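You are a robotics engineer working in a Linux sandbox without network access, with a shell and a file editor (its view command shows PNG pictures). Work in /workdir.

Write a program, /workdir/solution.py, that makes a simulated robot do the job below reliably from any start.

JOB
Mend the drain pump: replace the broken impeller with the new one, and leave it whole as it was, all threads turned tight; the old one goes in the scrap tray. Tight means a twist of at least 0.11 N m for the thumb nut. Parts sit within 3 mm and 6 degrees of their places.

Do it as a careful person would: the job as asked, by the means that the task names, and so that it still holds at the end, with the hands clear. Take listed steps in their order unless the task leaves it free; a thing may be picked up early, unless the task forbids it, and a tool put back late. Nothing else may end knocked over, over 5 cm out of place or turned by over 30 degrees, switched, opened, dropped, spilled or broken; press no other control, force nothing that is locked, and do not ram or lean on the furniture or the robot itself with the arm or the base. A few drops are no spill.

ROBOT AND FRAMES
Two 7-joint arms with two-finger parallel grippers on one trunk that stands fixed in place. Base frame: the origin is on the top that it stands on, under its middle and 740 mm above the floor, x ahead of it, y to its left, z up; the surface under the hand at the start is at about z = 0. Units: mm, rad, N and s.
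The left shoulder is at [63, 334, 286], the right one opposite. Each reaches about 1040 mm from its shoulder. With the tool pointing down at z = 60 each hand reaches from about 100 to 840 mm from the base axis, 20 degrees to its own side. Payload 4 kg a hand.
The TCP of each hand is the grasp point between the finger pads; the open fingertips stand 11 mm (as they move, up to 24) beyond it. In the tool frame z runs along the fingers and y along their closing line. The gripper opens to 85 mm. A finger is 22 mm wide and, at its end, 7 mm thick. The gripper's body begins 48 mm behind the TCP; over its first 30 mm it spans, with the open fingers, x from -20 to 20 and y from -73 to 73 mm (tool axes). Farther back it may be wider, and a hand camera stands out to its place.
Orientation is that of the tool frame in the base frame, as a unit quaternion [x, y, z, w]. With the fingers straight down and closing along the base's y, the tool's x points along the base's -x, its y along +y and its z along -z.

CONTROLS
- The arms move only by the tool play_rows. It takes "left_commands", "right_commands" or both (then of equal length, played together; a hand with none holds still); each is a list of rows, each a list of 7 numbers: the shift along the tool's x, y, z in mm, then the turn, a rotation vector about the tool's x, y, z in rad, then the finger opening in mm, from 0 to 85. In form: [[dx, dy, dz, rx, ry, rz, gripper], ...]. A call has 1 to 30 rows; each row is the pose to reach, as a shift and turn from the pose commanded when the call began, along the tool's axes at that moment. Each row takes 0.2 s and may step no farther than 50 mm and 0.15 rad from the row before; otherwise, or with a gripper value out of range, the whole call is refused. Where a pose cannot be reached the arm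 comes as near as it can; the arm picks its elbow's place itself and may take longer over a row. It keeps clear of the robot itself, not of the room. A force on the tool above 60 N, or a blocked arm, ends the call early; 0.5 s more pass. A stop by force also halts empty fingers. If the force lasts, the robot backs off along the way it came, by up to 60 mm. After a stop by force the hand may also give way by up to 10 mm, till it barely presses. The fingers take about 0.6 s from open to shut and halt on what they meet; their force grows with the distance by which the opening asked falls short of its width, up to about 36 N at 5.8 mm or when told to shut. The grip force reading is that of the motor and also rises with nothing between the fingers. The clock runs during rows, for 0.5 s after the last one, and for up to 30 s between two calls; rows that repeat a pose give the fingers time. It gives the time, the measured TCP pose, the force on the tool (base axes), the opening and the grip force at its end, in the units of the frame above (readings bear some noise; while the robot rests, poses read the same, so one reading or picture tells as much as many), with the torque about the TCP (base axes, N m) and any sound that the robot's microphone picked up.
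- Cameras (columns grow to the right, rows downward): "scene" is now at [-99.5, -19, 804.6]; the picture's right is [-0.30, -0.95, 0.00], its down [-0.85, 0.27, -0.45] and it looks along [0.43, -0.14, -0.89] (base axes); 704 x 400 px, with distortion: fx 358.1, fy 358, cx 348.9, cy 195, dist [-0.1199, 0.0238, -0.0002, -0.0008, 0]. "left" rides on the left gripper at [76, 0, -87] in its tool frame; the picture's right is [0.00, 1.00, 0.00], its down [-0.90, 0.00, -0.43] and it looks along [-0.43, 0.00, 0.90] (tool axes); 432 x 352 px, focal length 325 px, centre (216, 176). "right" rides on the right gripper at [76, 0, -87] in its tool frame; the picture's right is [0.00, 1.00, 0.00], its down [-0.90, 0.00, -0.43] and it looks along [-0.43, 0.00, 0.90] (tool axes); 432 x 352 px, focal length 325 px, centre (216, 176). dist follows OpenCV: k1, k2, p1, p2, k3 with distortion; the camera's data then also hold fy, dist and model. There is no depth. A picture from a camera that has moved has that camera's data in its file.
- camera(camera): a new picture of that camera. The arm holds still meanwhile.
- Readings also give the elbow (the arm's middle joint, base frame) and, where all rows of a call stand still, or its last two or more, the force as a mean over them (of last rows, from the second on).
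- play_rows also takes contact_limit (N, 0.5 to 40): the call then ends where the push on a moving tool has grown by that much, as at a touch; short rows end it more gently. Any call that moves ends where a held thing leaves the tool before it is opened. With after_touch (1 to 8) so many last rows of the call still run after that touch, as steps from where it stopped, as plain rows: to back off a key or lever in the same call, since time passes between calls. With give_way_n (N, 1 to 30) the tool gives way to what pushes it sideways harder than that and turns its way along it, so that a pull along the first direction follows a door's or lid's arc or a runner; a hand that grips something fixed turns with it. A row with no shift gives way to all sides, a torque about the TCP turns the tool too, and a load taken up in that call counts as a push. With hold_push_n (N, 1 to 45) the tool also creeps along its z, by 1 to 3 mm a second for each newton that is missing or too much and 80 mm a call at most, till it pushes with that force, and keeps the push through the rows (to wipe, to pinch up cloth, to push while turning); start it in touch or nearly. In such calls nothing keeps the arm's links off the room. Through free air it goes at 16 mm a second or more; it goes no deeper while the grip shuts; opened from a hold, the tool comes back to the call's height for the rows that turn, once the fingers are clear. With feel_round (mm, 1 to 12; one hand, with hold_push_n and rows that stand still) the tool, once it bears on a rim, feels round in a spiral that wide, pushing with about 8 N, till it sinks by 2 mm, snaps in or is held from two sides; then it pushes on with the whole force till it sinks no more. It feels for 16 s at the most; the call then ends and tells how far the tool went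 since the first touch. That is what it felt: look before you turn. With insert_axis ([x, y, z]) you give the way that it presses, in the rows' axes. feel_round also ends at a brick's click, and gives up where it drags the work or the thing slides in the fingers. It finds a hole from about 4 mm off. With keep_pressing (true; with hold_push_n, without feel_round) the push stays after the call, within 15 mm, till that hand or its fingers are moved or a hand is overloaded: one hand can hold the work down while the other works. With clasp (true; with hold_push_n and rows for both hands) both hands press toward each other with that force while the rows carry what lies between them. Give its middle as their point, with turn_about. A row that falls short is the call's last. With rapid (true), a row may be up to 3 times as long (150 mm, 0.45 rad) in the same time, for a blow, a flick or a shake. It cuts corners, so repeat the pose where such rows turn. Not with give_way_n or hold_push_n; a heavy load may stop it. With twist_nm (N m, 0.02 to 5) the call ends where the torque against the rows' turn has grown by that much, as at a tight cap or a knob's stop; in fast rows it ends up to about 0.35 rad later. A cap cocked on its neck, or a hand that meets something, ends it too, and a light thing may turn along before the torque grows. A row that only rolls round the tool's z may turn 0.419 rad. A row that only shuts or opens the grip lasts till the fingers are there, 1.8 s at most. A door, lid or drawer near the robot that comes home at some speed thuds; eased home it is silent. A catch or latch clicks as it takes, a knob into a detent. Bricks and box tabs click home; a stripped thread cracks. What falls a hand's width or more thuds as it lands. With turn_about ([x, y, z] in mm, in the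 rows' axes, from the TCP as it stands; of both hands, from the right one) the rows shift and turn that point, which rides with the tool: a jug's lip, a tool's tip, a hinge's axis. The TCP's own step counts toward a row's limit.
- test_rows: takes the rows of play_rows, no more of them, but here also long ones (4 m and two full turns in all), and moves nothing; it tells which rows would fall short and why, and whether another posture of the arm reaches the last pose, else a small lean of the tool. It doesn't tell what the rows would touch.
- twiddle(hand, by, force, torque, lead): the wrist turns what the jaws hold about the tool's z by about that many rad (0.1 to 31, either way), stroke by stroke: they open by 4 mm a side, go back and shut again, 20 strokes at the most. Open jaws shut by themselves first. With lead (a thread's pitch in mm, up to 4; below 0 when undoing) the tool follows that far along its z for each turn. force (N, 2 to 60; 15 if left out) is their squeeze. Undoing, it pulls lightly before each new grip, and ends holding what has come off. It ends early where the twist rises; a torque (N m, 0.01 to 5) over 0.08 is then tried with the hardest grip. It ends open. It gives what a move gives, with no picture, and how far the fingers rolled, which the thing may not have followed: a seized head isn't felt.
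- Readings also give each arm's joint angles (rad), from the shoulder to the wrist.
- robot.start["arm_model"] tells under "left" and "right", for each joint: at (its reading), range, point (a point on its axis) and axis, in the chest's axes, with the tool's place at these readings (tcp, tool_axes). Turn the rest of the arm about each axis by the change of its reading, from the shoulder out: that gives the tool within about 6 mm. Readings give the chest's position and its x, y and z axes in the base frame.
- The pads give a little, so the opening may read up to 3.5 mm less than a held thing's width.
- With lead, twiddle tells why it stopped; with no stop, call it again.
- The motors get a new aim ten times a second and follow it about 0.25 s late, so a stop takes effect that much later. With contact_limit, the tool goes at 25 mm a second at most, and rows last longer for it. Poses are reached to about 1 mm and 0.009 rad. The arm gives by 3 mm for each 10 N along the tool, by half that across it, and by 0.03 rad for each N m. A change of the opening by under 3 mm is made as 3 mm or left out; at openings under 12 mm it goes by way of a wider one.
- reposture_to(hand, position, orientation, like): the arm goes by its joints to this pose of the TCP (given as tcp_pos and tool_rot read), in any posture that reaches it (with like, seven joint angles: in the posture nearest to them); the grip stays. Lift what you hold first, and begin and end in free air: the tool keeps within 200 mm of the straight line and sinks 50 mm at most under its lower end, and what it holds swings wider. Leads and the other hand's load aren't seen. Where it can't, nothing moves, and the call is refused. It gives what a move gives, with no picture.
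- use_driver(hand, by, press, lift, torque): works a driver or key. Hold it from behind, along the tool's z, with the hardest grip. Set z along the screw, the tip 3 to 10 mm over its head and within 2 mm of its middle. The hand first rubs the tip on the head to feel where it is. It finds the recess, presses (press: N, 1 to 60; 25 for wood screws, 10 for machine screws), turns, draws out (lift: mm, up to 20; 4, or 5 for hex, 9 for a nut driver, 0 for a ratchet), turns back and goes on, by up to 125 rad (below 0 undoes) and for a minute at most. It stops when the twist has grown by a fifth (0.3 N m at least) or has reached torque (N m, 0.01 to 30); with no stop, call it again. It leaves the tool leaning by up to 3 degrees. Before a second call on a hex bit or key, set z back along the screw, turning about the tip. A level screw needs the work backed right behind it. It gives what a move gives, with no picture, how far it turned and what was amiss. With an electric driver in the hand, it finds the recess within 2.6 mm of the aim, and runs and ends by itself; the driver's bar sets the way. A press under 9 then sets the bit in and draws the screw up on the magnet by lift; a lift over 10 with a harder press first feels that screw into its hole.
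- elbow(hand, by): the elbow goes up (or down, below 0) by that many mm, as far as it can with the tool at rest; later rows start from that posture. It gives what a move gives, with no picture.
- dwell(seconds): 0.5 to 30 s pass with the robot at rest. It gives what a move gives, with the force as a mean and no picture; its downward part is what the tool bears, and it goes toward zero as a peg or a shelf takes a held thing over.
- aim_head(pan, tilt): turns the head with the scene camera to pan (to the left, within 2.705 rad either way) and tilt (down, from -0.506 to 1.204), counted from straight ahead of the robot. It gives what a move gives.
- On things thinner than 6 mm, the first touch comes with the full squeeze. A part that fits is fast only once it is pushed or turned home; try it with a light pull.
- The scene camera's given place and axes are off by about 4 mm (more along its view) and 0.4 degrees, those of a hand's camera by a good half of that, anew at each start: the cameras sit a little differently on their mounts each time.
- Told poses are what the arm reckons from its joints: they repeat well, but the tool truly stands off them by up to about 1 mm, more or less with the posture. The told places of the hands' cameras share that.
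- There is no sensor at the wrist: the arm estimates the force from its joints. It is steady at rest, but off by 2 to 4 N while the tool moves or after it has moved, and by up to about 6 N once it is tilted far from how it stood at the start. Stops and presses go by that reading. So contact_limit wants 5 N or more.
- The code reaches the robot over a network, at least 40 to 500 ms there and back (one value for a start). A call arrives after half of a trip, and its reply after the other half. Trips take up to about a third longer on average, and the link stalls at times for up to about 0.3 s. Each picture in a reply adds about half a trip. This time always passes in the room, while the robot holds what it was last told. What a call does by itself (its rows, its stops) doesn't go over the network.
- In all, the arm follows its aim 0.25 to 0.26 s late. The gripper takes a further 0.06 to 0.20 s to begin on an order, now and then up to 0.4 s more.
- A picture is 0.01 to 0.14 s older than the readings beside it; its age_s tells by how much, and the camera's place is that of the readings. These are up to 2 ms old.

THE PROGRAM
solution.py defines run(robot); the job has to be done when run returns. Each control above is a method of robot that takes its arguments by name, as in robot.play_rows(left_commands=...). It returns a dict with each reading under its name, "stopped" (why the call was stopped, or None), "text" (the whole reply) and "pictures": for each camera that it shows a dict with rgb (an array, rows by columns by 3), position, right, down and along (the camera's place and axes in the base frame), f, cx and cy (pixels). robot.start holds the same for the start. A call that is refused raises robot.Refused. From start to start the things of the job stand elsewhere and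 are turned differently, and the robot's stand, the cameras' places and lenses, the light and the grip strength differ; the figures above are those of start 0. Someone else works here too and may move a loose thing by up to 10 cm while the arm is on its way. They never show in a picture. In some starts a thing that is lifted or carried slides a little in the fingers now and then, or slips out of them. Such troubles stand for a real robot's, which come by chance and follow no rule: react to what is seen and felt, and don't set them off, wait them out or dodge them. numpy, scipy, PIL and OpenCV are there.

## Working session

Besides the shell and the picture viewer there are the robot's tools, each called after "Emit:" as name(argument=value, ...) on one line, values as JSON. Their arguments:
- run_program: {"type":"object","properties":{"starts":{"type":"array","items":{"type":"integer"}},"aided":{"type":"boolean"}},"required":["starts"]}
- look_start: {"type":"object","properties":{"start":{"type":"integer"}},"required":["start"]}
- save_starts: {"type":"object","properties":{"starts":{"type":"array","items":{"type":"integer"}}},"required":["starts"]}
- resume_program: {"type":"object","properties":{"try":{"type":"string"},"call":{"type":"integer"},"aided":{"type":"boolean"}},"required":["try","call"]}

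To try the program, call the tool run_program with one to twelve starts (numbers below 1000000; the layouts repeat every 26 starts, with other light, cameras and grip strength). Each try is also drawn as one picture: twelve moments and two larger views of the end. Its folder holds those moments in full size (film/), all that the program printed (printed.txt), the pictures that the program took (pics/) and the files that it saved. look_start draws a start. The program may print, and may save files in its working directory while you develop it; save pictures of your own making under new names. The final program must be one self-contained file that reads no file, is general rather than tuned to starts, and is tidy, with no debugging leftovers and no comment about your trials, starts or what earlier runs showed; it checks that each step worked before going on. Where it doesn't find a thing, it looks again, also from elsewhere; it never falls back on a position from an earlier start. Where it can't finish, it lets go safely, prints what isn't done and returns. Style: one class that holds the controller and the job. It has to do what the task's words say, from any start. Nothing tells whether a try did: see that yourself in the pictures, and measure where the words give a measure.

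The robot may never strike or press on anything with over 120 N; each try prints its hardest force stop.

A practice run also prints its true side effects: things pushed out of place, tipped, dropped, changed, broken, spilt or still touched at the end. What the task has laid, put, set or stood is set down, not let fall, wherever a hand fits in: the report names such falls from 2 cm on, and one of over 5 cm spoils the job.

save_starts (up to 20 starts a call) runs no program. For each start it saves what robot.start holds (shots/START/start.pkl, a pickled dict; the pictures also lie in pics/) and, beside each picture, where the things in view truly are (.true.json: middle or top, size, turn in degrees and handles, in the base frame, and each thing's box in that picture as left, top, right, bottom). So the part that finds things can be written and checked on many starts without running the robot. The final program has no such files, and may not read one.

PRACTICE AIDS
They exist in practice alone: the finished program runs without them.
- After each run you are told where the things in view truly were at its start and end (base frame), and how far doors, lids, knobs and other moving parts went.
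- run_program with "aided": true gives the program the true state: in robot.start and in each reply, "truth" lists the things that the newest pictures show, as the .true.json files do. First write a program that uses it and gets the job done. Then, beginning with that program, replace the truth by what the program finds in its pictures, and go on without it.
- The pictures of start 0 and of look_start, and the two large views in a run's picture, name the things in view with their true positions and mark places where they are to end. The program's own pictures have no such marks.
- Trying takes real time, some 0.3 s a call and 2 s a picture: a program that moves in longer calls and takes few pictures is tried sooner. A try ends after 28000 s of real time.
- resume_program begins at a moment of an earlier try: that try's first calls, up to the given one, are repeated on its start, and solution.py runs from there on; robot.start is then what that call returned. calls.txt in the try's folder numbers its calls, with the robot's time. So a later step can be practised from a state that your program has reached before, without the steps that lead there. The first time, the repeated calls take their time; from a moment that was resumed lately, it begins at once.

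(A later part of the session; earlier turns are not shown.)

View /workdir/dev/a.png

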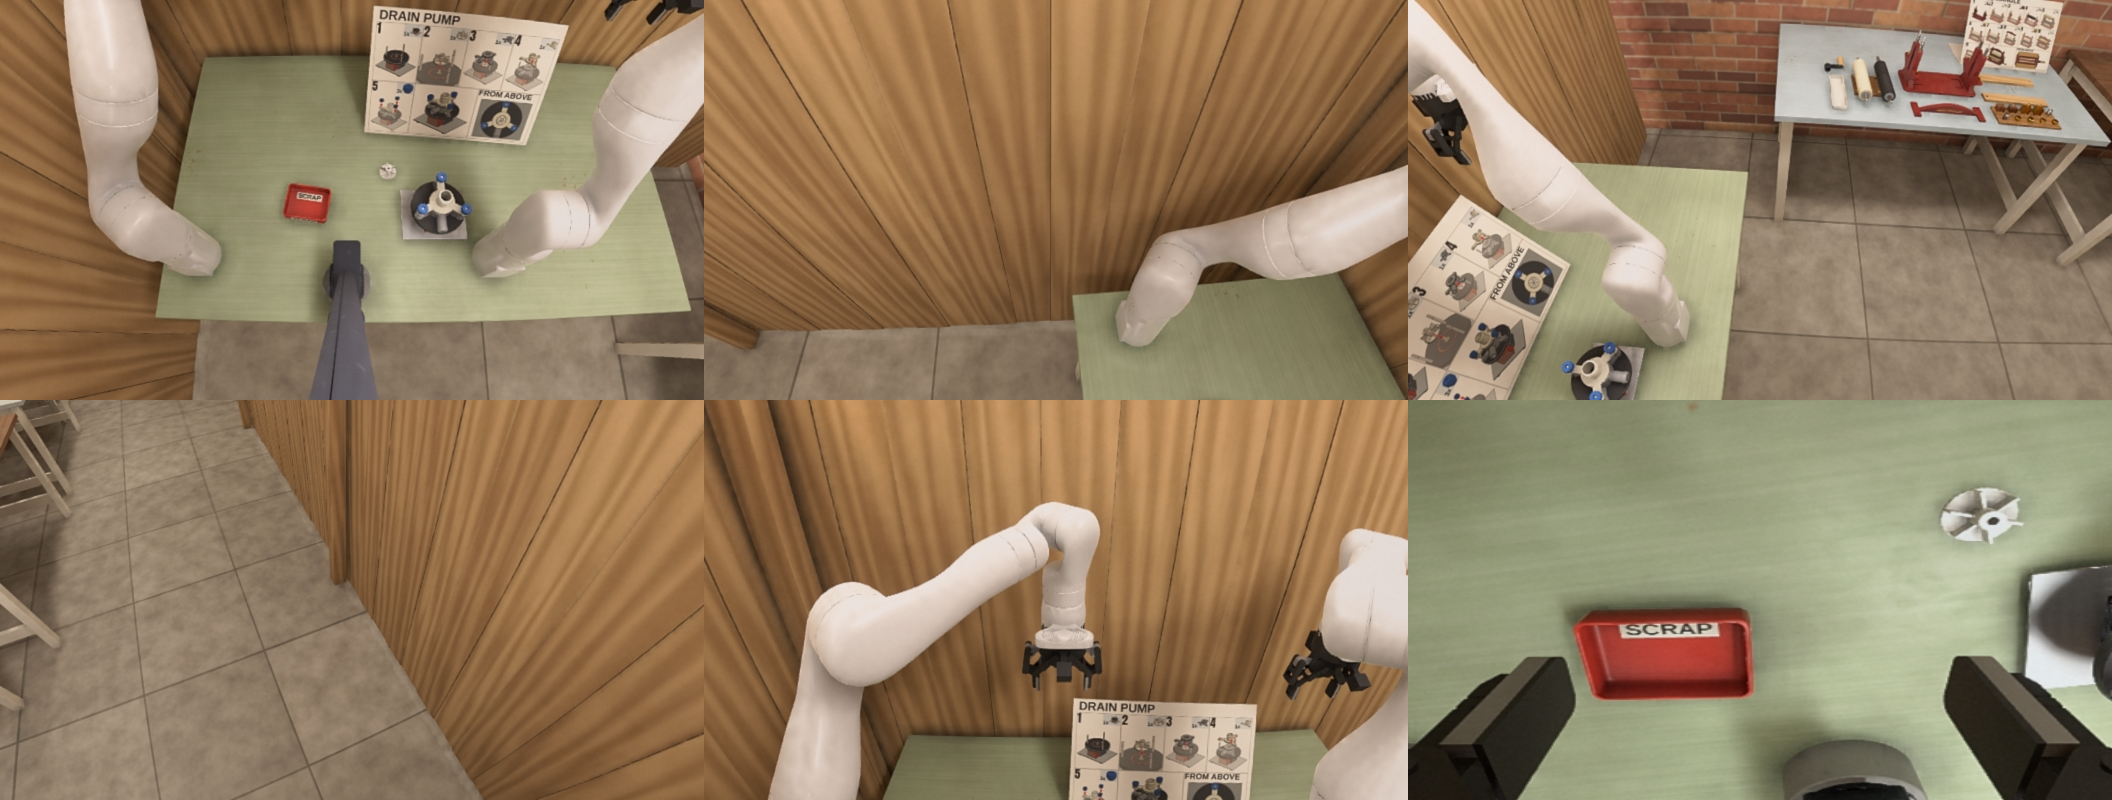

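View /workdir/dev/b.png

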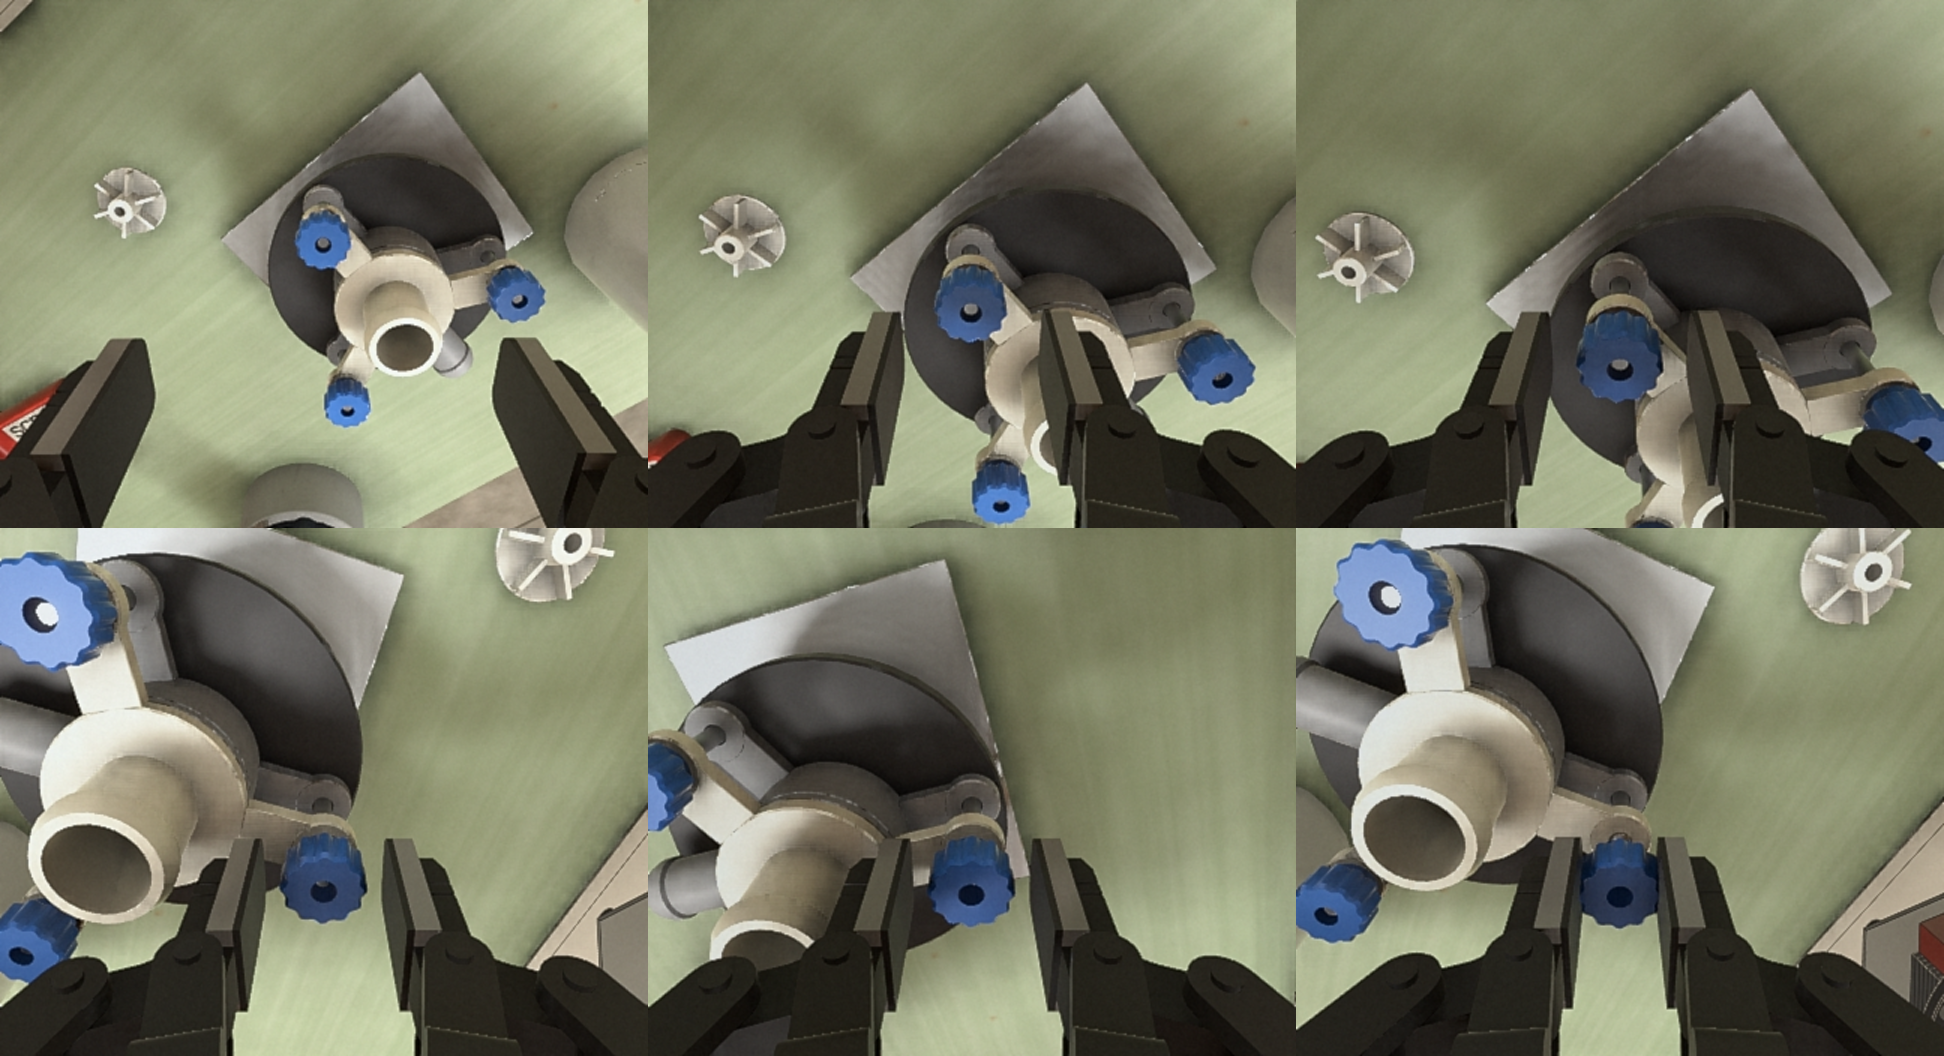

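```bash
cd /workdir; cat > dev/lib.py <<'EOF'
import numpy as np, cv2, pickle, time
from scipy.spatial.transform import Rotation as Rot
np.set_printoptions(suppress=True,precision=2,linewidth=200)
def down(yaw):
    c,s=np.cos(yaw),np.sin(yaw)
    return np.array([[-c,-s,0],[-s,c,0],[0,0,-1.]])
D=lambda d: down(np.radians(d))
def tr(rep,*names):
    for o in rep.get('truth') or []:
        if o['name'] in names: print('   T',o['name'],o.get('centre'),o.get('size'),o['yaw'],o.get('tilt'),o.get('foot_top_z'))
class B:
    def __init__(s, robot):
        s.r=robot; s.last=robot.start; s.t0=time.time()
        s.cmd={h:s.meas(h) for h in('left','right')}
        s.grip={h:min(85,s.last[h+'_gripper_width']) if s.last[h+'_gripper_force']<10 else 0 for h in('left','right')}
    def meas(s,h):
        return np.array(s.last[h+'_tcp_pos'],float), Rot.from_quat(s.last[h+'_tool_rot']).as_matrix()
    def take(s,rep):
        s.last=rep
        return rep
    def show(s,h,tag=''):
        r=s.last
        p,R=s.meas(h)
        print(tag,'t',r['time'],'real %.0f'%(time.time()-s.t0),'p',p,'d',p-s.cmd[h][0],'yaw %.1f'%np.degrees(np.arctan2(-R[1,0],-R[0,0])),'F',r[h+'_force'],'M',r[h+'_moment'],'w',r[h+'_gripper_width'],r[h+'_gripper_force'],'q7',r[h+'_joint angles'][6],r['stopped'] or '', [l for l in r['text'].split('\n') if not l.startswith(('left_','right_','time','chest','head','stopped')) and 'joints allow' not in l])
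    def play(s,h,poses,**kw):
        while poses:
            part,poses=poses[:30],poses[30:]
            a,A=s.cmd[h]
            rows=[]; prev=np.zeros(3)
            for q,Q,g in part:
                rv=Rot.from_matrix(A.T@Q).as_rotvec()
                n=np.linalg.norm(rv)
                if n>1e-6:
                    rv=min((rv*(1+k*2*np.pi/n) for k in(-2,-1,0,1,2)),key=lambda v:np.linalg.norm(v-prev))
                prev=rv
                rows.append(list(map(float,[*(A.T@(q-a)),*rv,g])))
            s.take(s.r.play_rows(**{h+'_commands':rows},**kw))
            s.grip[h]=part[-1][2]
            s.cmd[h]=part[-1][:2]
            if s.last['stopped'] or 'hold_push_n' in kw or 'give_way_n' in kw:
                s.cmd[h]=s.meas(h); break
        return s.last
    def move(s,h,p=None,R=None,g=None,step=40,astep=0.14,hold=0,**kw):
        p0,R0=s.cmd[h]
        p=p0 if p is None else np.array(p,float); R=R0 if R is None else R
        g=s.grip[h] if g is None else g
        rv=Rot.from_matrix(R0.T@R).as_rotvec()
        n=int(max(1,np.ceil(np.linalg.norm(p-p0)/step),np.ceil(np.linalg.norm(rv)/astep)))
        return s.play(h,[(p0+(p-p0)*k/n,R0@Rot.from_rotvec(rv*k/n).as_matrix(),g) for k in range(1,n+1)]+[(p,R,g)]*hold,**kw)
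    def z(s,h,z,**kw):
        return s.move(h,[*s.cmd[h][0][:2],z],**kw)
    def roll(s,h,by,dz=0,g=None,astep=0.41,**kw):
        p0,R0=s.cmd[h]; g=s.grip[h] if g is None else g
        n=int(np.ceil(abs(by)/astep))
        return s.play(h,[(p0+[0,0,dz*k/n],R0@Rot.from_rotvec([0,0,by*k/n]).as_matrix(),g) for k in range(1,n+1)],**kw)
    def pic(s,cam,name):
        rep=s.r.camera(camera=cam)
        p=rep['pictures'][cam]
        pickle.dump(dict(p,truth=rep.get('truth'),read={k:v for k,v in rep.items() if k not in('pictures','truth')}),open(f'{name}.pkl','wb'))
        cv2.imwrite(f'{name}.png',p['rgb'][...,::-1])
        return rep
    def look(s,h,target,R,dist):
        along=R@np.array([-0.43,0,0.903]); cam=np.array(target)-along*dist
        s.move(h,cam-R@np.array([76,0,-87.]),R)
EOF
cat > dev/e3.py <<'EOF'
def run(robot):
    b=B(robot); h='left'
    b.move(h,[300,0,330],D(60))
    b.move(h,[280,-100,220],D(180)); b.show(h)
    b.move(h,[260,-20,200],Rot.from_euler('y',35,degrees=True).as_matrix()@D(180)); b.show(h); b.pic(h,'mast0')
    b.move(h,[250,-60,200],D(120))
    nuts=[(210,-200),(139,-155),(139,-245)]; spots=[(300,0),(300,50),(350,25)]
    for i,(n,sp) in enumerate(zip(nuts,spots)):
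        b.move(h,[*n,160],D(120),g=31)
        b.z(h,123,step=10); b.show(h,'at nut')
        for sgn in(1,-1):
            rep=robot.test_rows(left_commands=[[0,0,0,0,0,sgn*0.2*k,31] for k in range(1,21)])
            print({k:v for k,v in rep.items() if k not in('truth',)})
        print([l for l in b.last['text'].split('\n') if 'allow' in l])
        span=[4.8,3.6,2.2][i]
        b.roll(h,[2.1,2.1,-0.5][i]); b.show(h,'back')
        tot=0
        if i==2: span=2.3
        while tot<44:
            b.move(h,g=[0,18,0][i]); 
            if tot==0: b.show(h,'shut')
            b.roll(h,-span,dz=span/2/np.pi); tot+=span; b.show(h,f'stroke {tot:.1f}')
            if tot>28 and i==0: tr(b.pic(h,f'n{i}_{tot:.0f}'),'thumb nut')
            if tot>=44: break
            b.move(h,g=29)
            b.roll(h,span)
        b.z(h,b.cmd[h][0][2]+12,step=3,contact_limit=6); b.show(h,'lifted')
        if b.last['stopped']: return
        b.z(h,165); tr(b.pic(h,f'held{i}'),'thumb nut','pump motor')
        b.move(h,[*sp,165],D(150)); b.z(h,40); b.z(h,20,step=2,contact_limit=5); b.show(h,'set down')
        b.move(h,g=36); b.z(h,80); tr(b.pic(h,f'laid{i}'),'thumb nut'); b.z(h,165)
EOF
cat dev/lib.py dev/e3.py > solution.py
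```

```text
(no output)
```

Emit:
run_program(starts=[0,26], aided=true)

```text
start 0: the program ran to its end; ended at 421 s after 221 calls; force stops 0; side effects: none; picture: runs/005_start0/film.png
truly, at the start (base frame, mm): new impeller middle [271.0, -99.0, 11.0], turned -113.0 degrees; pump chamber middle [160.0, -200.0, 76.0], turned -90.0 degrees; inlet cover middle [175.0, -200.0, 108.0], turned -90.0 degrees; thumb nut middle [210.0, -200.0, 104.0], turned -90.0 degrees; thumb nut middle [139.0, -155.0, 104.0], turned -90.0 degrees; thumb nut middle [139.0, -245.0, 104.0], turned -90.0 degrees; scrap tray top [183.0, 92.0, 4.0], turned -98.0 degrees; leaflet middle [461.0, -259.0, 133.0], turned -94.0 degrees
truly, at the end (base frame, mm): new impeller middle [271.0, -99.0, 11.0], turned -113.0 degrees; pump chamber middle [145.0, -184.0, 76.0], turned -106.0 degrees; inlet cover middle [160.0, -188.0, 108.0], turned -106.0 degrees; thumb nut middle [194.0, -198.0, 110.0], turned 144.0 degrees; thumb nut middle [138.0, -135.0, 104.0], turned -108.0 degrees; thumb nut middle [113.0, -222.0, 105.0], turned 101.0 degrees; scrap tray top [183.0, 92.0, 4.0], turned -98.0 degrees; scrap tray middle [183.0, 92.0, 13.0], turned -98.0 degrees; leaflet middle [461.0, -259.0, 133.0], turned -94.0 degrees; pump motor middle [146.0, -184.0, 55.0], turned -106.0 degrees
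M [0.09, 0.16, 0.03] w 0.0 26.3 q7 -2.738  []
stroke 27.6 t 348.1 real 772 p [ 145.3 -235.5  127.5] d [6.3  9.5  0.11] yaw -78.6 F [1.1, 1.8, -1.1] M [-0.05, 0.28, -0.05] w 0.0 26.7 q7 -2.737  []
stroke 29.9 t 355.5 real 797 p [ 144.1 -235.5  128.4] d [5.1  9.5  0.64] yaw -78.6 F [1.2, -0.5, 2.2] M [0.03, -0.01, -0.1] w 0.0 27.8 q7 -2.74  []
stroke 32.2 t 361.5 real 819 p [ 146.  -234.1  127. ] d [0. 0. 0.] yaw -115.2 F [1.7, 3.0, 0.0] M [-0.23, -0.04, -0.01] w 0.0 28.7 q7 -2.353 stopped in row 5 (left hand): the held thing left the tool; the commanded pose is now the measured one []
stroke 34.5 t 369.3 real 837 p [ 147.3 -233.5  128.1] d [1.3  0.6  0.73] yaw -115.3 F [0.9, 0.3, 2.5] M [0.04, 0.1, -0.15] w 0.0 27.3 q7 -2.089  []
stroke 36.8 t 377.4 real 851 p [ 146.8 -233.9  127.6] d [ 0.8   0.2  -0.13] yaw -115.4 F [-0.8, -0.1, 1.0] M [0.11, -0.28, -0.03] w 0.0 28.9 q7 -2.087  []
stroke 39.1 t 384.6 real 861 p [ 145.1 -234.9  129.2] d [-0.9 -0.8  1.1] yaw -115.2 F [-1.0, 1.0, -0.6] M [-0.13, -0.2, 0.11] w 0.0 28.7 q7 -2.091  []
stroke 41.4 t 392.0 real 871 p [ 146.7 -234.5  129.2] d [ 0.7  -0.4   0.74] yaw -115.2 F [-0.6, 0.1, 0.0] M [0.13, -0.12, -0.11] w 0.0 28.5 q7 -2.093  []
stroke 43.7 t 400.1 real 883 p [ 146.9 -234.5  129.3] d [ 0.9  -0.4   0.47] yaw -115.3 F [0.2, 1.5, 1.8] M [-0.05, 0.01, -0.03] w 0.0 28.8 q7 -2.082  []
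stroke 46.0 t 408.2 real 895 p [ 147.3 -234.4  130.1] d [ 1.3 -0.3  0.9] yaw -115.0 F [0.9, 0.2, -0.6] M [0.0, 0.07, -0.1] w 0.0 28.7 q7 -2.089  []
lifted t 409.6 real 897 p [ 147.1 -234.5  142.4] d [ 1.1 -0.4  1.2] yaw -115.0 F [0.6, -0.2, 0.9] M [0.11, 0.11, -0.03] w 0.0 29.2 q7 -2.1  []
   T thumb nut [194.0, -198.0, 110.0] [21.0, 21.0, 16.0] 144.0 0 [102.0, 118.0]
   T thumb nut [138.0, -135.0, 104.0] [21.0, 21.0, 16.0] -108.0 0 [96.0, 112.0]
   T thumb nut [113.0, -222.0, 105.0] [21.0, 21.0, 16.0] 101.0 0 [97.0, 113.0]
   T pump motor [146.0, -184.0, 55.0] [150.0, 122.0, 109.0] -106.0 0 [0.0, 109.0]
set down t 417.6 real 907 p [350.9  24.4  24. ] d [0. 0. 0.] yaw 150.0 F [0.4, 0.7, 2.0] M [-0.06, -0.17, 0.18] w 0.0 29.1 q7 0.152 stopped in row 10 (left hand): the force on the tool changed by as much as was asked; the commanded pose now lies on the row's line, as far along as the tool got []
   T thumb nut [194.0, -198.0, 110.0] [21.0, 21.0, 16.0] 144.0 0 [102.0, 118.0]
   T thumb nut [138.0, -135.0, 104.0] [21.0, 21.0, 16.0] -108.0 0 [96.0, 112.0]
   T thumb nut [113.0, -222.0, 105.0] [21.0, 21.0, 16.0] 101.0 0 [97.0, 113.0]

start 26: the program ran to its end; ended at 484 s after 221 calls; force stops 0; side effects: none; picture: runs/005_start26/film.png
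truly, at the start (base frame, mm): new impeller middle [271.0, -99.0, 11.0], turned -113.0 degrees; pump chamber middle [160.0, -200.0, 76.0], turned -90.0 degrees; inlet cover middle [175.0, -200.0, 108.0], turned -90.0 degrees; thumb nut middle [210.0, -200.0, 104.0], turned -90.0 degrees; thumb nut middle [139.0, -155.0, 104.0], turned -90.0 degrees; thumb nut middle [139.0, -245.0, 104.0], turned -90.0 degrees; scrap tray top [183.0, 92.0, 4.0], turned -98.0 degrees; leaflet middle [461.0, -259.0, 133.0], turned -94.0 degrees
truly, at the end (base frame, mm): new impeller middle [271.0, -99.0, 11.0], turned -113.0 degrees; pump chamber middle [160.0, -187.0, 76.0], turned -84.0 degrees; inlet cover middle [175.0, -186.0, 108.0], turned -84.0 degrees; thumb nut middle [300.0, 0.0, 8.0], turned 15.0 degrees; thumb nut middle [297.0, 52.0, 8.0], turned 94.0 degrees; thumb nut middle [144.0, -235.0, 104.0], turned -90.0 degrees; scrap tray top [183.0, 92.0, 4.0], turned -98.0 degrees; scrap tray middle [183.0, 92.0, 13.0], turned -98.0 degrees; leaflet middle [461.0, -259.0, 133.0], turned -94.0 degrees; pump motor middle [160.0, -188.0, 55.0], turned -84.0 degrees
5  []
stroke 25.3 t 393.7 real 863 p [ 152.1 -228.7  139.6] d [13.1  16.3  12.57] yaw -77.3 F [0.2, -1.2, 0.6] M [0.26, 0.06, -0.16] w 0.0 33.6 q7 -2.742  []
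stroke 27.6 t 401.3 real 876 p [ 151.8 -228.3  140.1] d [12.8  16.7  12.71] yaw -77.1 F [-1.9, -1.2, 0.0] M [0.22, -0.26, 0.14] w 0.0 33.5 q7 -2.747  []
stroke 29.9 t 409.0 real 890 p [ 152.5 -228.5  140.8] d [13.5  16.5  13.04] yaw -77.1 F [0.5, -1.3, -0.4] M [0.31, 0.0, -0.11] w 0.0 32.9 q7 -2.742  []
stroke 32.2 t 417.1 real 903 p [ 151.8 -228.7  141.2] d [12.8  16.3  13.08] yaw -77.4 F [-2.8, -1.8, -0.5] M [0.23, -0.52, 0.0] w 0.0 33.7 q7 -2.742  []
stroke 34.5 t 426.4 real 918 p [ 152.4 -228.6  141.4] d [13.4  16.4  12.91] yaw -77.2 F [-0.1, -2.0, 1.0] M [0.43, -0.17, 0.16] w 0.0 33.9 q7 -2.744  []
stroke 36.8 t 435.1 real 931 p [ 152.8 -227.7  141.2] d [13.8  17.3  12.34] yaw -77.2 F [0.7, -0.3, 1.4] M [0.25, 0.15, -0.07] w 0.0 33.8 q7 -2.745  []
stroke 39.1 t 443.5 real 944 p [ 151.8 -229.   141.9] d [12.8  16.   12.68] yaw -77.1 F [-1.6, -3.2, 2.5] M [0.49, -0.35, -0.07] w 0.0 33.8 q7 -2.751  []
stroke 41.4 t 451.4 real 956 p [ 152.5 -228.2  142.7] d [13.5  16.8  13.11] yaw -76.9 F [0.9, -1.3, 0.3] M [0.27, 0.18, -0.12] w 0.0 34.1 q7 -2.752  []
stroke 43.7 t 459.3 real 967 p [ 152.  -228.7  144.1] d [13.   16.3  14.14] yaw -77.2 F [0.0, -1.8, 0.7] M [0.32, 0.0, -0.12] w 0.0 33.8 q7 -2.747  []
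stroke 46.0 t 467.4 real 978 p [ 152.3 -228.2  143.6] d [13.3  16.8  13.28] yaw -77.3 F [-1.1, -2.5, 0.4] M [0.31, -0.09, 0.01] w 0.0 33.6 q7 -2.745  []
lifted t 469.9 real 982 p [ 153.1 -228.2  155.2] d [14.1  16.8  12.88] yaw -77.5 F [0.1, -1.6, 0.6] M [0.31, -0.1, -0.08] w 0.0 33.9 q7 -2.969  []
   T thumb nut [300.0, 0.0, 8.0] [21.0, 21.0, 16.0] 15.0 0 [0.0, 16.0]
   T thumb nut [297.0, 52.0, 8.0] [21.0, 21.0, 16.0] 94.0 0 [0.0, 16.0]
   T thumb nut [144.0, -235.0, 104.0] [21.0, 21.0, 16.0] -90.0 0 [96.0, 112.0]
   T pump motor [160.0, -188.0, 55.0] [150.0, 122.0, 109.0] -84.0 0 [0.0, 109.0]
set down t 479.4 real 995 p [353.4  50.1  24. ] d [0. 0. 0.] yaw 152.3 F [-0.2, -2.4, 1.6] M [0.4, -0.13, 0.03] w 0.0 33.7 q7 -0.368 stopped in row 7 (left hand): the force on the tool changed by as much as was asked; the commanded pose now lies on the row's line, as far along as the tool got []
   T thumb nut [300.0, 0.0, 8.0] [21.0, 21.0, 16.0] 15.0 0 [0.0, 16.0]
   T thumb nut [297.0, 52.0, 8.0] [21.0, 21.0, 16.0] 94.0 0 [0.0, 16.0]
   T thumb nut [144.0, -235.0, 104.0] [21.0, 21.0, 16.0] -90.0 0 [96.0, 112.0]
```

```bash
cd /workdir; ls runs
```

```text
003_start0
004_start0
005_start0
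005_start26
```

```bash
cd /workdir; grep -v '139.0, -\|140.0, -' runs/005_start0/printed.txt | cut -c1-330 | head -62
```

```text
 t 5.7 real 8 p [ 279.5 -100.6  220.3] d [-0.5 -0.6  0.3] yaw -179.7 F [1.0, 0.0, 0.7] M [0.04, 0.24, 0.1] w 85.3 0.0 q7 -0.983  []
 t 7.3 real 10 p [259.  -20.3 200.4] d [-1.  -0.3  0.4] yaw 179.8 F [1.3, -0.6, 0.5] M [0.14, 0.0, -0.28] w 85.3 0.2 q7 -0.536  []
at nut t 13.4 real 17 p [ 210.3 -199.8  123.1] d [0.3 0.2 0.1] yaw 119.9 F [-0.9, 0.7, 0.5] M [0.02, 0.04, -0.12] w 30.9 0.0 q7 -0.237  []
{'stopped': None, 'text': 'every row is in reach', 'every row is in reach': '', 'pictures': {}}
{'stopped': None, 'text': "left hand would fall short: row 18, 19, 20 (row 18: the arm would meet the robot's body; short by 0.0 mm and 0.192 rad; another posture of the arm reaches the last pose)", 'left hand would fall short': "row 18, 19, 20 (row 18: the arm would meet the robot's body; short by 0.0 mm and 0.192 rad; another 
["left joints allow a turn about the tool's z of: [4.014, -3.316]"]
back t 15.7 real 21 p [ 210.6 -199.9  123.2] d [0.6 0.1 0.2] yaw -0.2 F [0.7, 0.5, -0.3] M [-0.07, 0.11, 0.0] w 30.9 0.0 q7 1.147  []
shut t 17.0 real 26 p [ 210.6 -199.8  124.3] d [0.6 0.2 1.3] yaw -0.2 F [1.2, 1.3, 0.2] M [-0.07, 0.27, -0.08] w 21.2 35.9 q7 1.148  []
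stroke 4.8 t 21.6 real 44 p [ 210.2 -200.5  124.9] d [ 0.2  -0.5   1.14] yaw -85.2 F [1.2, -0.1, 0.9] M [-0.23, 0.24, 0.11] w 21.2 36.1 q7 -2.386  []
stroke 9.6 t 33.5 real 71 p [ 210.3 -200.3  124.8] d [ 0.3  -0.3   0.27] yaw -84.9 F [2.0, 2.4, 0.6] M [0.03, 0.16, -0.1] w 21.2 35.2 q7 -2.361  []
stroke 14.4 t 44.7 real 102 p [ 210.2 -199.6  125.5] d [0.2  0.4  0.21] yaw -84.8 F [4.3, 0.5, -0.6] M [0.03, 0.16, 0.04] w 20.8 35.9 q7 -2.368  []
stroke 19.2 t 55.8 real 127 p [ 210.6 -199.8  126.6] d [0.6  0.2  0.54] yaw -84.7 F [2.5, 2.0, 1.0] M [-0.04, -0.25, -0.06] w 20.8 35.3 q7 -2.37  []
stroke 24.0 t 67.7 real 150 p [ 210.7 -199.7  127.1] d [0.7  0.3  0.28] yaw -84.9 F [1.7, 2.3, 1.0] M [0.08, -0.25, -0.12] w 20.8 35.9 q7 -2.365  []
stroke 28.8 t 79.7 real 174 p [ 210.8 -199.9  127.3] d [ 0.8   0.1  -0.28] yaw -85.1 F [1.6, 2.0, 0.6] M [0.28, -0.5, 0.1] w 21.2 36.0 q7 -2.365  []
   T thumb nut [211.0, -201.0, 109.0] [21.0, 21.0, 16.0] 119.0 0 [101.0, 117.0]
stroke 33.6 t 90.6 real 196 p [ 211.5 -199.1  129.1] d [1.5  0.9  0.75] yaw -84.9 F [5.1, 2.9, 0.0] M [0.1, 0.2, 0.08] w 21.2 35.7 q7 -2.368  []
   T thumb nut [212.0, -201.0, 110.0] [21.0, 21.0, 16.0] 34.0 0 [101.0, 118.0]
   T thumb nut [141.0, -155.0, 104.0] [21.0, 21.0, 16.0] -90.0 0 [96.0, 112.0]
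   T thumb nut [141.0, -246.0, 104.0] [21.0, 21.0, 16.0] -90.0 0 [96.0, 112.0]
stroke 38.4 t 102.0 real 222 p [ 211.7 -199.5  129.8] d [1.7  0.5  0.69] yaw -84.9 F [3.8, 3.1, 0.2] M [0.14, 0.08, 0.13] w 21.2 36.0 q7 -2.37  []
   T thumb nut [212.0, -202.0, 110.0] [21.0, 21.0, 16.0] -50.0 0 [102.0, 118.0]
   T thumb nut [142.0, -156.0, 104.0] [21.0, 21.0, 16.0] -90.0 0 [96.0, 112.0]
   T thumb nut [141.0, -246.0, 104.0] [21.0, 21.0, 16.0] -90.0 0 [96.0, 112.0]
stroke 43.2 t 113.3 real 253 p [ 211.7 -199.3  130.9] d [1.7  0.7  1.02] yaw -84.9 F [2.8, 2.1, 0.1] M [0.32, 0.01, -0.03] w 21.2 36.2 q7 -2.375  []
   T thumb nut [212.0, -202.0, 112.0] [21.0, 21.0, 16.0] -142.0 0 [104.0, 120.0]
   T thumb nut [141.0, -156.0, 104.0] [21.0, 21.0, 16.0] -90.0 0 [96.0, 112.0]
   T thumb nut [141.0, -247.0, 104.0] [21.0, 21.0, 16.0] -90.0 0 [96.0, 112.0]
stroke 48.0 t 124.2 real 281 p [ 212.3 -200.8  132.2] d [0. 0. 0.] yaw -174.0 F [2.6, -0.6, 1.2] M [0.07, 0.18, -0.05] w 0.0 28.0 q7 -1.194 stopped in row 9 (left hand): the held thing left the tool; the commanded pose is now the measured one []
   T thumb nut [192.0, -191.0, 110.0] [21.0, 21.0, 16.0] 171.0 0 [102.0, 118.0]
   T thumb nut [113.0, -161.0, 104.0] [21.0, 21.0, 16.0] -79.0 0 [96.0, 112.0]
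   T thumb nut [131.0, -250.0, 104.0] [21.0, 21.0, 16.0] -79.0 0 [96.0, 112.0]
lifted t 125.6 real 287 p [ 212.3 -200.3  143.8] d [ 0.   0.5 -0.4] yaw -174.3 F [1.5, 0.2, 2.0] M [0.24, 0.08, 0.03] w 0.0 28.0 q7 -1.196  []
   T thumb nut [192.0, -191.0, 110.0] [21.0, 21.0, 16.0] 171.0 0 [102.0, 118.0]
   T thumb nut [113.0, -161.0, 104.0] [21.0, 21.0, 16.0] -79.0 0 [96.0, 112.0]
   T thumb nut [131.0, -250.0, 104.0] [21.0, 21.0, 16.0] -79.0 0 [96.0, 112.0]
   T pump motor [143.0, -201.0, 55.0] [150.0, 122.0, 109.0] -79.0 0 [0.0, 109.0]
set down t 132.2 real 298 p [300.4   0.3  23.9] d [0. 0. 0.] yaw 149.9 F [0.1, 0.5, 0.7] M [-0.1, -0.16, -0.02] w 0.0 28.3 q7 -0.222 stopped in row 10 (left hand): the force on the tool changed by as much as was asked; the commanded pose now lies on the row's line, as far along as the tool got []
   T thumb nut [192.0, -191.0, 110.0] [21.0, 21.0, 16.0] 171.0 0 [102.0, 118.0]
   T thumb nut [113.0, -161.0, 104.0] [21.0, 21.0, 16.0] -79.0 0 [96.0, 112.0]
   T thumb nut [131.0, -250.0, 104.0] [21.0, 21.0, 16.0] -79.0 0 [96.0, 112.0]
at nut t 139.9 real 309 p [ 135.8 -157.5  133.5] d [-3.2 -2.5 10.5] yaw 119.6 F [-4.6, 1.9, 19.0] M [0.08, 0.59, -0.01] w 32.8 3.7 q7 -0.318  []
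{'stopped': None, 'text': 'every row is in reach', 'every row is in reach': '', 'pictures': {}}
{'stopped': None, 'text': "left hand would fall short: row 17, 18, 19, 20 (row 17: the arm would meet the robot's body; short by 0.0 mm and 0.105 rad; another posture of the arm reaches the last pose)", 'left hand would fall short': "row 17, 18, 19, 20 (row 17: the arm would meet the robot's body; short by 0.0 mm and 0.105 rad; 
["left joints allow a turn about the tool's z of: [4.363, -3.142]"]
back t 142.8 real 317 p [ 139.5 -154.8  123.3] d [0.5 0.2 0.3] yaw -0.5 F [0.4, 0.0, 1.9] M [0.0, -0.03, -0.03] w 30.9 0.0 q7 1.037  []
shut t 143.8 real 319 p [ 138.4 -154.5  123.2] d [-0.6  0.5  0.2] yaw -0.5 F [0.2, 0.4, 1.9] M [-0.07, -0.04, 0.12] w 18.1 0.1 q7 1.033  []
stroke 3.6 t 147.0 real 326 p [ 139.5 -154.8  124.2] d [0.5  0.2  0.63] yaw -154.1 F [-0.1, 0.2, 0.7] M [0.0, -0.03, 0.04] w 18.1 0.0 q7 -1.288  []
stroke 7.2 t 155.5 real 344 p [ 139.5 -155.3  124.4] d [ 0.5  -0.3   0.25] yaw -153.8 F [0.5, -0.3, 2.5] M [0.05, -0.01, 0.14] w 18.5 0.0 q7 -1.297  []
stroke 10.8 t 163.9 real 364 p [ 138.5 -155.5  124.8] d [-0.5  -0.5   0.08] yaw -153.8 F [-1.0, -0.1, 0.9] M [0.09, -0.24, 0.09] w 18.1 0.1 q7 -1.286  []
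stroke 14.4 t 172.3 real 384 p [ 138.9 -155.2  125.2] d [-0.1  -0.2  -0.09] yaw -154.0 F [0.0, 1.9, -0.5] M [-0.15, 0.06, -0.04] w 17.6 0.0 q7 -1.304  []
stroke 18.0 t 181.0 real 403 p [ 138.9 -154.7  126. ] d [-0.1   0.3   0.14] yaw -154.0 F [-0.5, 2.0, -0.4] M [-0.27, -0.11, -0.03] w 18.1 0.0 q7 -1.271  []
stroke 21.6 t 189.7 real 425 p [ 139.  -154.9  126.9] d [0.   0.1  0.46] yaw -154.1 F [0.7, 1.0, -0.5] M [-0.08, 0.04, -0.16] w 18.5 0.1 q7 -1.29  []
stroke 25.2 t 198.5 real 446 p [ 139.3 -155.7  127.9] d [ 0.3  -0.7   0.89] yaw -154.0 F [0.1, 0.1, 1.7] M [0.0, 0.0, 0.05] w 18.1 0.1 q7 -1.278  []
stroke 28.8 t 206.9 real 465 p [ 138.7 -155.2  128.6] d [-0.3  -0.2   1.02] yaw -154.0 F [0.4, 1.4, -0.4] M [-0.25, 0.11, 0.08] w 18.5 0.0 q7 -1.278  []
stroke 32.4 t 215.3 real 482 p [ 138.9 -155.   128.4] d [-0.1   0.    0.24] yaw -154.1 F [-0.7, 1.4, 1.9] M [-0.31, -0.17, -0.08] w 18.1 0.0 q7 -1.279  []
stroke 36.0 t 223.7 real 499 p [ 139.3 -155.1  129.7] d [ 0.3  -0.1   0.97] yaw -154.1 F [-1.1, 0.2, 1.4] M [0.14, -0.03, 0.15] w 18.1 0.1 q7 -1.278  []
stroke 39.6 t 232.3 real 517 p [ 138.3 -154.7  129.6] d [-0.7  0.3  0.3] yaw -153.8 F [1.8, 0.6, 1.7] M [0.01, 0.2, 0.08] w 18.5 0.0 q7 -1.292  []
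stroke 43.2 t 240.8 real 536 p [ 138.9 -154.8  129.8] d [-0.1   0.2  -0.08] yaw -154.2 F [-1.0, -1.7, 0.1] M [0.14, -0.19, 0.08] w 18.1 0.0 q7 -1.286  []
stroke 46.8 t 249.8 real 554 p [ 138.8 -154.8  130.8] d [-0.2   0.2   0.35] yaw -154.1 F [-0.4, 2.3, -1.0] M [-0.25, 0.05, 0.16] w 17.6 0.0 q7 -1.293  []
lifted t 251.1 real 555 p [ 138.7 -154.5  143.3] d [-0.3   0.5   0.85] yaw -154.3 F [-1.1, 0.1, 0.2] M [0.14, -0.19, 0.0] w 17.6 0.0 q7 -1.304  []
   T thumb nut [180.0, -182.0, 110.0] [21.0, 21.0, 16.0] 174.0 0 [102.0, 118.0]
   T thumb nut [99.0, -156.0, 104.0] [21.0, 21.0, 16.0] -77.0 0 [96.0, 112.0]
```

```bash
cd /workdir; grep -v '139.0, -\|140.0, -' runs/005_start26/printed.txt | cut -c1-200 | sed -n '6,45p'; sed -n 8,22p runs/005_start26/calls.txt
```

```text
["left joints allow a turn about the tool's z of: [4.014, -3.316]"]
back t 17.6 real 19 p [ 211.  -200.2  123.3] d [ 1.  -0.2  0.3] yaw -0.3 F [0.5, 0.3, 2.7] M [0.0, 0.19, 0.12] w 31.2 0.0 q7 1.127  []
shut t 19.0 real 22 p [ 210.1 -199.7  123.4] d [0.1 0.3 0.4] yaw -0.3 F [0.8, 0.5, 3.3] M [-0.22, 0.21, 0.1] w 21.3 41.3 q7 1.124  []
stroke 4.8 t 23.8 real 40 p [ 210.3 -199.9  124. ] d [0.3  0.1  0.24] yaw -85.2 F [-0.1, -0.6, 2.6] M [0.07, -0.05, -0.04] w 21.3 41.8 q7 -2.384  []
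stroke 9.6 t 36.5 real 68 p [ 210.3 -199.4  124.7] d [0.3  0.6  0.17] yaw -85.4 F [-0.4, -0.7, 0.0] M [0.09, -0.01, 0.0] w 21.3 42.2 q7 -2.349  []
stroke 14.4 t 49.2 real 101 p [ 210.3 -199.8  125.6] d [0.3  0.2  0.31] yaw -85.1 F [1.1, -1.6, -1.2] M [0.49, 0.15, -0.11] w 20.7 41.7 q7 -2.356  []
stroke 19.2 t 61.2 real 127 p [ 210.6 -199.3  126.2] d [0.6  0.7  0.14] yaw -85.4 F [1.3, -3.2, 0.9] M [0.48, 0.24, 0.0] w 20.4 41.9 q7 -2.358  []
stroke 24.0 t 73.3 real 150 p [ 210.6 -199.3  127.5] d [0.6  0.7  0.68] yaw -85.1 F [-0.6, 0.7, 2.1] M [-0.27, -0.11, -0.08] w 20.7 41.9 q7 -2.363  []
stroke 28.8 t 85.3 real 172 p [ 210.4 -199.1  128.3] d [0.4  0.9  0.72] yaw -84.9 F [1.8, 0.7, -0.2] M [0.33, 0.04, -0.22] w 21.3 41.7 q7 -2.368  []
   T thumb nut [211.0, -200.0, 109.0] [21.0, 21.0, 16.0] 119.0 0 [101.0, 117.0]
stroke 33.6 t 98.0 real 196 p [ 210.5 -199.3  128.7] d [0.5  0.7  0.35] yaw -85.2 F [2.0, 1.7, 1.3] M [0.24, 0.1, -0.26] w 21.3 41.5 q7 -2.384  []
   T thumb nut [211.0, -200.0, 109.0] [21.0, 21.0, 16.0] 34.0 0 [101.0, 117.0]
stroke 38.4 t 110.8 real 231 p [ 210.6 -199.7  130. ] d [0.6  0.3  0.89] yaw -85.2 F [0.6, -2.0, 1.2] M [0.53, -0.06, 0.07] w 21.3 41.6 q7 -2.354  []
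   T thumb nut [211.0, -200.0, 110.0] [21.0, 21.0, 16.0] -50.0 0 [102.0, 118.0]
stroke 43.2 t 123.8 real 268 p [ 210.6 -199.6  130.6] d [0.6  0.4  0.72] yaw -85.1 F [0.2, 0.1, 1.2] M [0.17, -0.06, -0.17] w 20.7 41.8 q7 -2.395  []
   T thumb nut [211.0, -200.0, 110.0] [21.0, 21.0, 16.0] -135.0 1 [102.0, 118.0]
stroke 48.0 t 136.3 real 304 p [ 210.5 -199.1  131.1] d [0.5  0.9  0.46] yaw -85.1 F [1.2, 0.4, 1.3] M [0.17, -0.17, -0.21] w 20.4 41.7 q7 -2.407  []
   T thumb nut [211.0, -200.0, 111.0] [21.0, 21.0, 16.0] 140.0 0 [103.0, 119.0]
lifted t 138.4 real 312 p [ 209.9 -199.6  143.5] d [-0.1   0.4   0.86] yaw -85.4 F [-1.7, -2.0, 0.6] M [0.21, -0.26, -0.29] w 20.4 41.8 q7 -2.416  []
   T thumb nut [211.0, -201.0, 145.0] [21.0, 21.0, 16.0] 140.0 0 [137.0, 153.0]
   T pump motor [161.0, -200.0, 55.0] [150.0, 122.0, 109.0] -90.0 0 [0.0, 109.0]
set down t 148.1 real 332 p [300.6   0.3  28.5] d [0. 0. 0.] yaw 150.1 F [-0.1, -0.1, -0.8] M [-0.07, 0.06, 0.11] w 20.4 42.1 q7 0.009 stopped in row 8 (left hand): the force on the tool changed by as
   T thumb nut [300.0, 0.0, 8.0] [21.0, 21.0, 16.0] 15.0 0 [0.0, 16.0]
at nut t 156.3 real 343 p [ 138.  -154.4  122.8] d [-1.   0.6 -0.2] yaw 119.9 F [-1.2, -2.6, -0.8] M [0.41, -0.16, -0.14] w 30.3 0.1 q7 -0.164  []
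{'stopped': None, 'text': 'every row is in reach', 'every row is in reach': '', 'pictures': {}}
{'stopped': None, 'text': "left hand would fall short: row 17, 18, 19, 20 (row 17: the arm would meet the robot's body; short by 0.0 mm and 0.122 rad; another posture of the arm reaches the last pose)
["left joints allow a turn about the tool's z of: [4.363, -2.269]"]
back t 159.3 real 348 p [ 138.7 -154.9  123.4] d [-0.3  0.1  0.4] yaw -0.7 F [-1.5, -1.4, 0.1] M [0.3, -0.12, -0.22] w 30.3 0.2 q7 1.105  []
shut t 160.5 real 351 p [ 138.5 -154.5  122.7] d [-0.5  0.5 -0.3] yaw -0.5 F [-3.4, -1.7, 0.4] M [0.28, -0.31, -0.21] w 21.3 20.4 q7 1.101  []
stroke 3.6 t 164.2 real 367 p [ 137.8 -154.   123.2] d [-1.2   1.   -0.37] yaw -154.1 F [-1.5, 1.2, 0.3] M [0.3, -0.19, -0.01] w 21.3 19.1 q7 -1.279  []
stroke 7.2 t 174.1 real 393 p [ 138.5 -154.7  123.7] d [-0.5   0.3  -0.45] yaw -154.0 F [-1.5, 1.8, -0.9] M [0.33, 0.07, -0.1] w 21.3 18.9 q7 -1.276  []
stroke 10.8 t 185.0 real 420 p [ 137.3 -153.9  124.5] d [-1.7   1.1  -0.22] yaw -154.0 F [-1.3, 2.4, 0.3] M [0.37, 0.05, 0.02] w 20.7 19.6 q7 -1.276  []
stroke 14.4 t 195.1 real 449 p [ 137.6 -154.9  125.2] d [-1.4   0.1  -0.09] yaw -154.3 F [-3.1, -0.7, -1.8] M [0.41, -0.11, 0.09] w 20.4 19.9 q7 -1.278  []
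stroke 18.0 t 204.8 real 477 p [ 136.4 -154.4  125.6] d [-2.6   0.6  -0.26] yaw -154.0 F [-1.3, 1.2, 2.3] M [0.37, 0.04, -0.13] w 20.7 20.3 q7 -1.304  []
stroke 21.6 t 214.8 real 504 p [ 138.3 -156.   126.1] d [-0.7  -1.   -0.34] yaw -154.0 F [-0.9, -4.0, 1.0] M [0.2, -0.11, 0.08] w 21.3 19.8 q7 -1.295  []
stroke 25.2 t 225.2 real 532 p [ 136.8 -153.7  127.1] d [-2.2   1.3   0.09] yaw -154.0 F [-2.5, 2.0, 1.1] M [0.35, -0.02, -0.05] w 20.7 20.0 q7 -1.309  []
stroke 28.8 t 236.4 real 562 p [ 138.3 -156.2  127.5] d [-0.7  -1.2  -0.08] yaw -153.9 F [0.4, -4.2, 0.6] M [0.11, 0.2, -0.1] w 20.4 20.4 q7 -1.293  []
stroke 32.4 t 246.1 real 583 p [ 136.7 -154.3  128.4] d [-2.3   0.7   0.24] yaw -153.8 F [-1.6, 2.5, 1.5] M [0.45, 0.09, -0.15] w 21.3 20.6 q7 -1.283  []
stroke 36.0 t 257.1 real 610 p [ 137.3 -155.8  128.8] d [-1.7  -0.8   0.07] yaw -154.5 F [-1.5, -4.7, 1.0] M [0.09, 0.0, 0.06] w 20.4 20.2 q7 -1.274  []
stroke 39.6 t 266.8 real 631 p [ 135.8 -154.5  129.6] d [-3.2  0.5  0.3] yaw -153.9 F [-2.4, 1.6, 1.3] M [0.27, -0.16, -0.02] w 20.7 20.0 q7 -1.288  []
8 14.8 s test_rows
9 15.1 s test_rows
10 17.6 s play_rows
11 19.0 s play_rows
12 23.8 s play_rows
13 25.5 s play_rows
14 30.4 s play_rows
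15 31.8 s play_rows
16 36.5 s play_rows
17 38.3 s play_rows
18 43.0 s play_rows
19 44.4 s play_rows
20 49.2 s play_rows
21 50.5 s play_rows
22 55.3 s play_rows
```

```bash
cd /workdir; grep -v '139.0, -\|140.0, -' runs/005_start26/printed.txt | cut -c1-420 | sed -n '46,62p'; grep -n camera runs/005_start26/calls.txt | tr '\n' ' '; python3 -c "
import cv2,numpy as np
d='runs/005_start26/'
L=[cv2.resize(cv2.imread(d+f'{n}.png'),None,fx=1.3,fy=1.3,interpolation=cv2.INTER_CUBIC) for n in ['mast0','held0','laid0','laid1']]
cv2.imwrite('dev/b.png',np.hstack(L))
"
```

```text
stroke 43.2 t 277.4 real 655 p [ 137.9 -157.4  130.9] d [-1.1  -2.4   1.02] yaw -153.9 F [-1.3, -3.5, 2.8] M [-0.05, 0.21, 0.06] w 21.3 20.1 q7 -1.283  []
stroke 46.8 t 287.2 real 674 p [ 139.  -151.8  130.4] d [ 0.    3.2  -0.05] yaw -154.1 F [2.4, 2.8, 2.7] M [0.57, 0.21, -0.05] w 21.3 20.2 q7 -1.285  []
lifted t 288.8 real 677 p [ 138.3 -154.2  142.7] d [-0.7   0.8   0.25] yaw -154.1 F [0.0, -2.5, 0.6] M [0.23, -0.02, -0.12] w 21.3 20.1 q7 -1.299  []
   T thumb nut [300.0, 0.0, 8.0] [21.0, 21.0, 16.0] 15.0 0 [0.0, 16.0]
   T thumb nut [136.0, -156.0, 145.0] [21.0, 21.0, 16.0] 150.0 0 [137.0, 153.0]
   T thumb nut [144.0, -244.0, 104.0] [21.0, 21.0, 16.0] -85.0 0 [96.0, 112.0]
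   T pump motor [161.0, -196.0, 55.0] [150.0, 122.0, 109.0] -85.0 0 [0.0, 109.0]
set down t 297.1 real 690 p [299.9  50.6  28.3] d [0. 0. 0.] yaw 150.0 F [0.4, 1.7, -0.9] M [-0.15, 0.04, -0.07] w 21.3 20.3 q7 0.162 stopped in row 9 (left hand): the force on the tool changed by as much as was asked; the commanded pose now lies on the row's line, as far along as the tool got []
   T thumb nut [300.0, 0.0, 8.0] [21.0, 21.0, 16.0] 15.0 0 [0.0, 16.0]
   T thumb nut [297.0, 52.0, 8.0] [21.0, 21.0, 16.0] 94.0 0 [0.0, 16.0]
   T thumb nut [144.0, -244.0, 104.0] [21.0, 21.0, 16.0] -85.0 0 [96.0, 112.0]
at nut t 305.8 real 701 p [ 156.2 -227.2  138.4] d [17.2 17.8 15.4] yaw 122.4 F [3.5, -2.6, 8.3] M [0.34, 0.32, 0.04] w 34.5 2.3 q7 -0.199  []
{'stopped': None, 'text': 'left hand would fall short: row 4, 5, 6, 7, 8, 9, 10, 11, 12, 13, 14, 15, 16, 17, 18, 19 (row 4: the arm would meet the other arm; short by 0.0 mm and 0.052 rad; another posture of the arm reaches the last pose)', 'left hand would fall short': 'row 4, 5, 6, 7, 8, 9, 10, 11, 12, 13, 14, 15, 16, 17, 18, 19 (row 4: the arm would meet the other arm; short by 0.0 mm and 0.052 rad; another postur
{'stopped': None, 'text': "left hand would fall short: row 16, 17, 18, 19, 20 (row 16: the arm would meet the robot's body; short by 0.0 mm and 0.07 rad; another posture of the arm reaches the last pose)", 'left hand would fall short': "row 16, 17, 18, 19, 20 (row 16: the arm would meet the robot's body; short by 0.0 mm and 0.07 rad; another posture of the arm reaches the last pose)", 'pictures': {}}
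["left joints allow a turn about the tool's z of: [0.524, -1.92]"]
back t 308.2 real 712 p [ 155.2 -230.   135.5] d [16.2 15.  12.5] yaw 150.8 F [2.4, -7.4, 2.6] M [0.41, 0.13, -0.09] w 31.2 0.0 q7 -0.614  []
shut t 309.6 real 717 p [ 152.8 -228.   135.9] d [13.8 17.  12.9] yaw 150.8 F [0.2, -1.7, 0.6] M [0.16, 0.04, 0.01] w 0.0 32.4 q7 -0.613  []
4:4 8.4 s camera 33:33 85.6 s camera 38:38 98.3 s camera 43:43 111.1 s camera 48:48 124.2 s camera 53:53 136.6 s camera 56:56 139.7 s camera 62:62 151.1 s camera 121:121 290.2 s camera 127:127 299.8 s camera 214:214 471.2 s camera 220:220 482.4 s camera 
```

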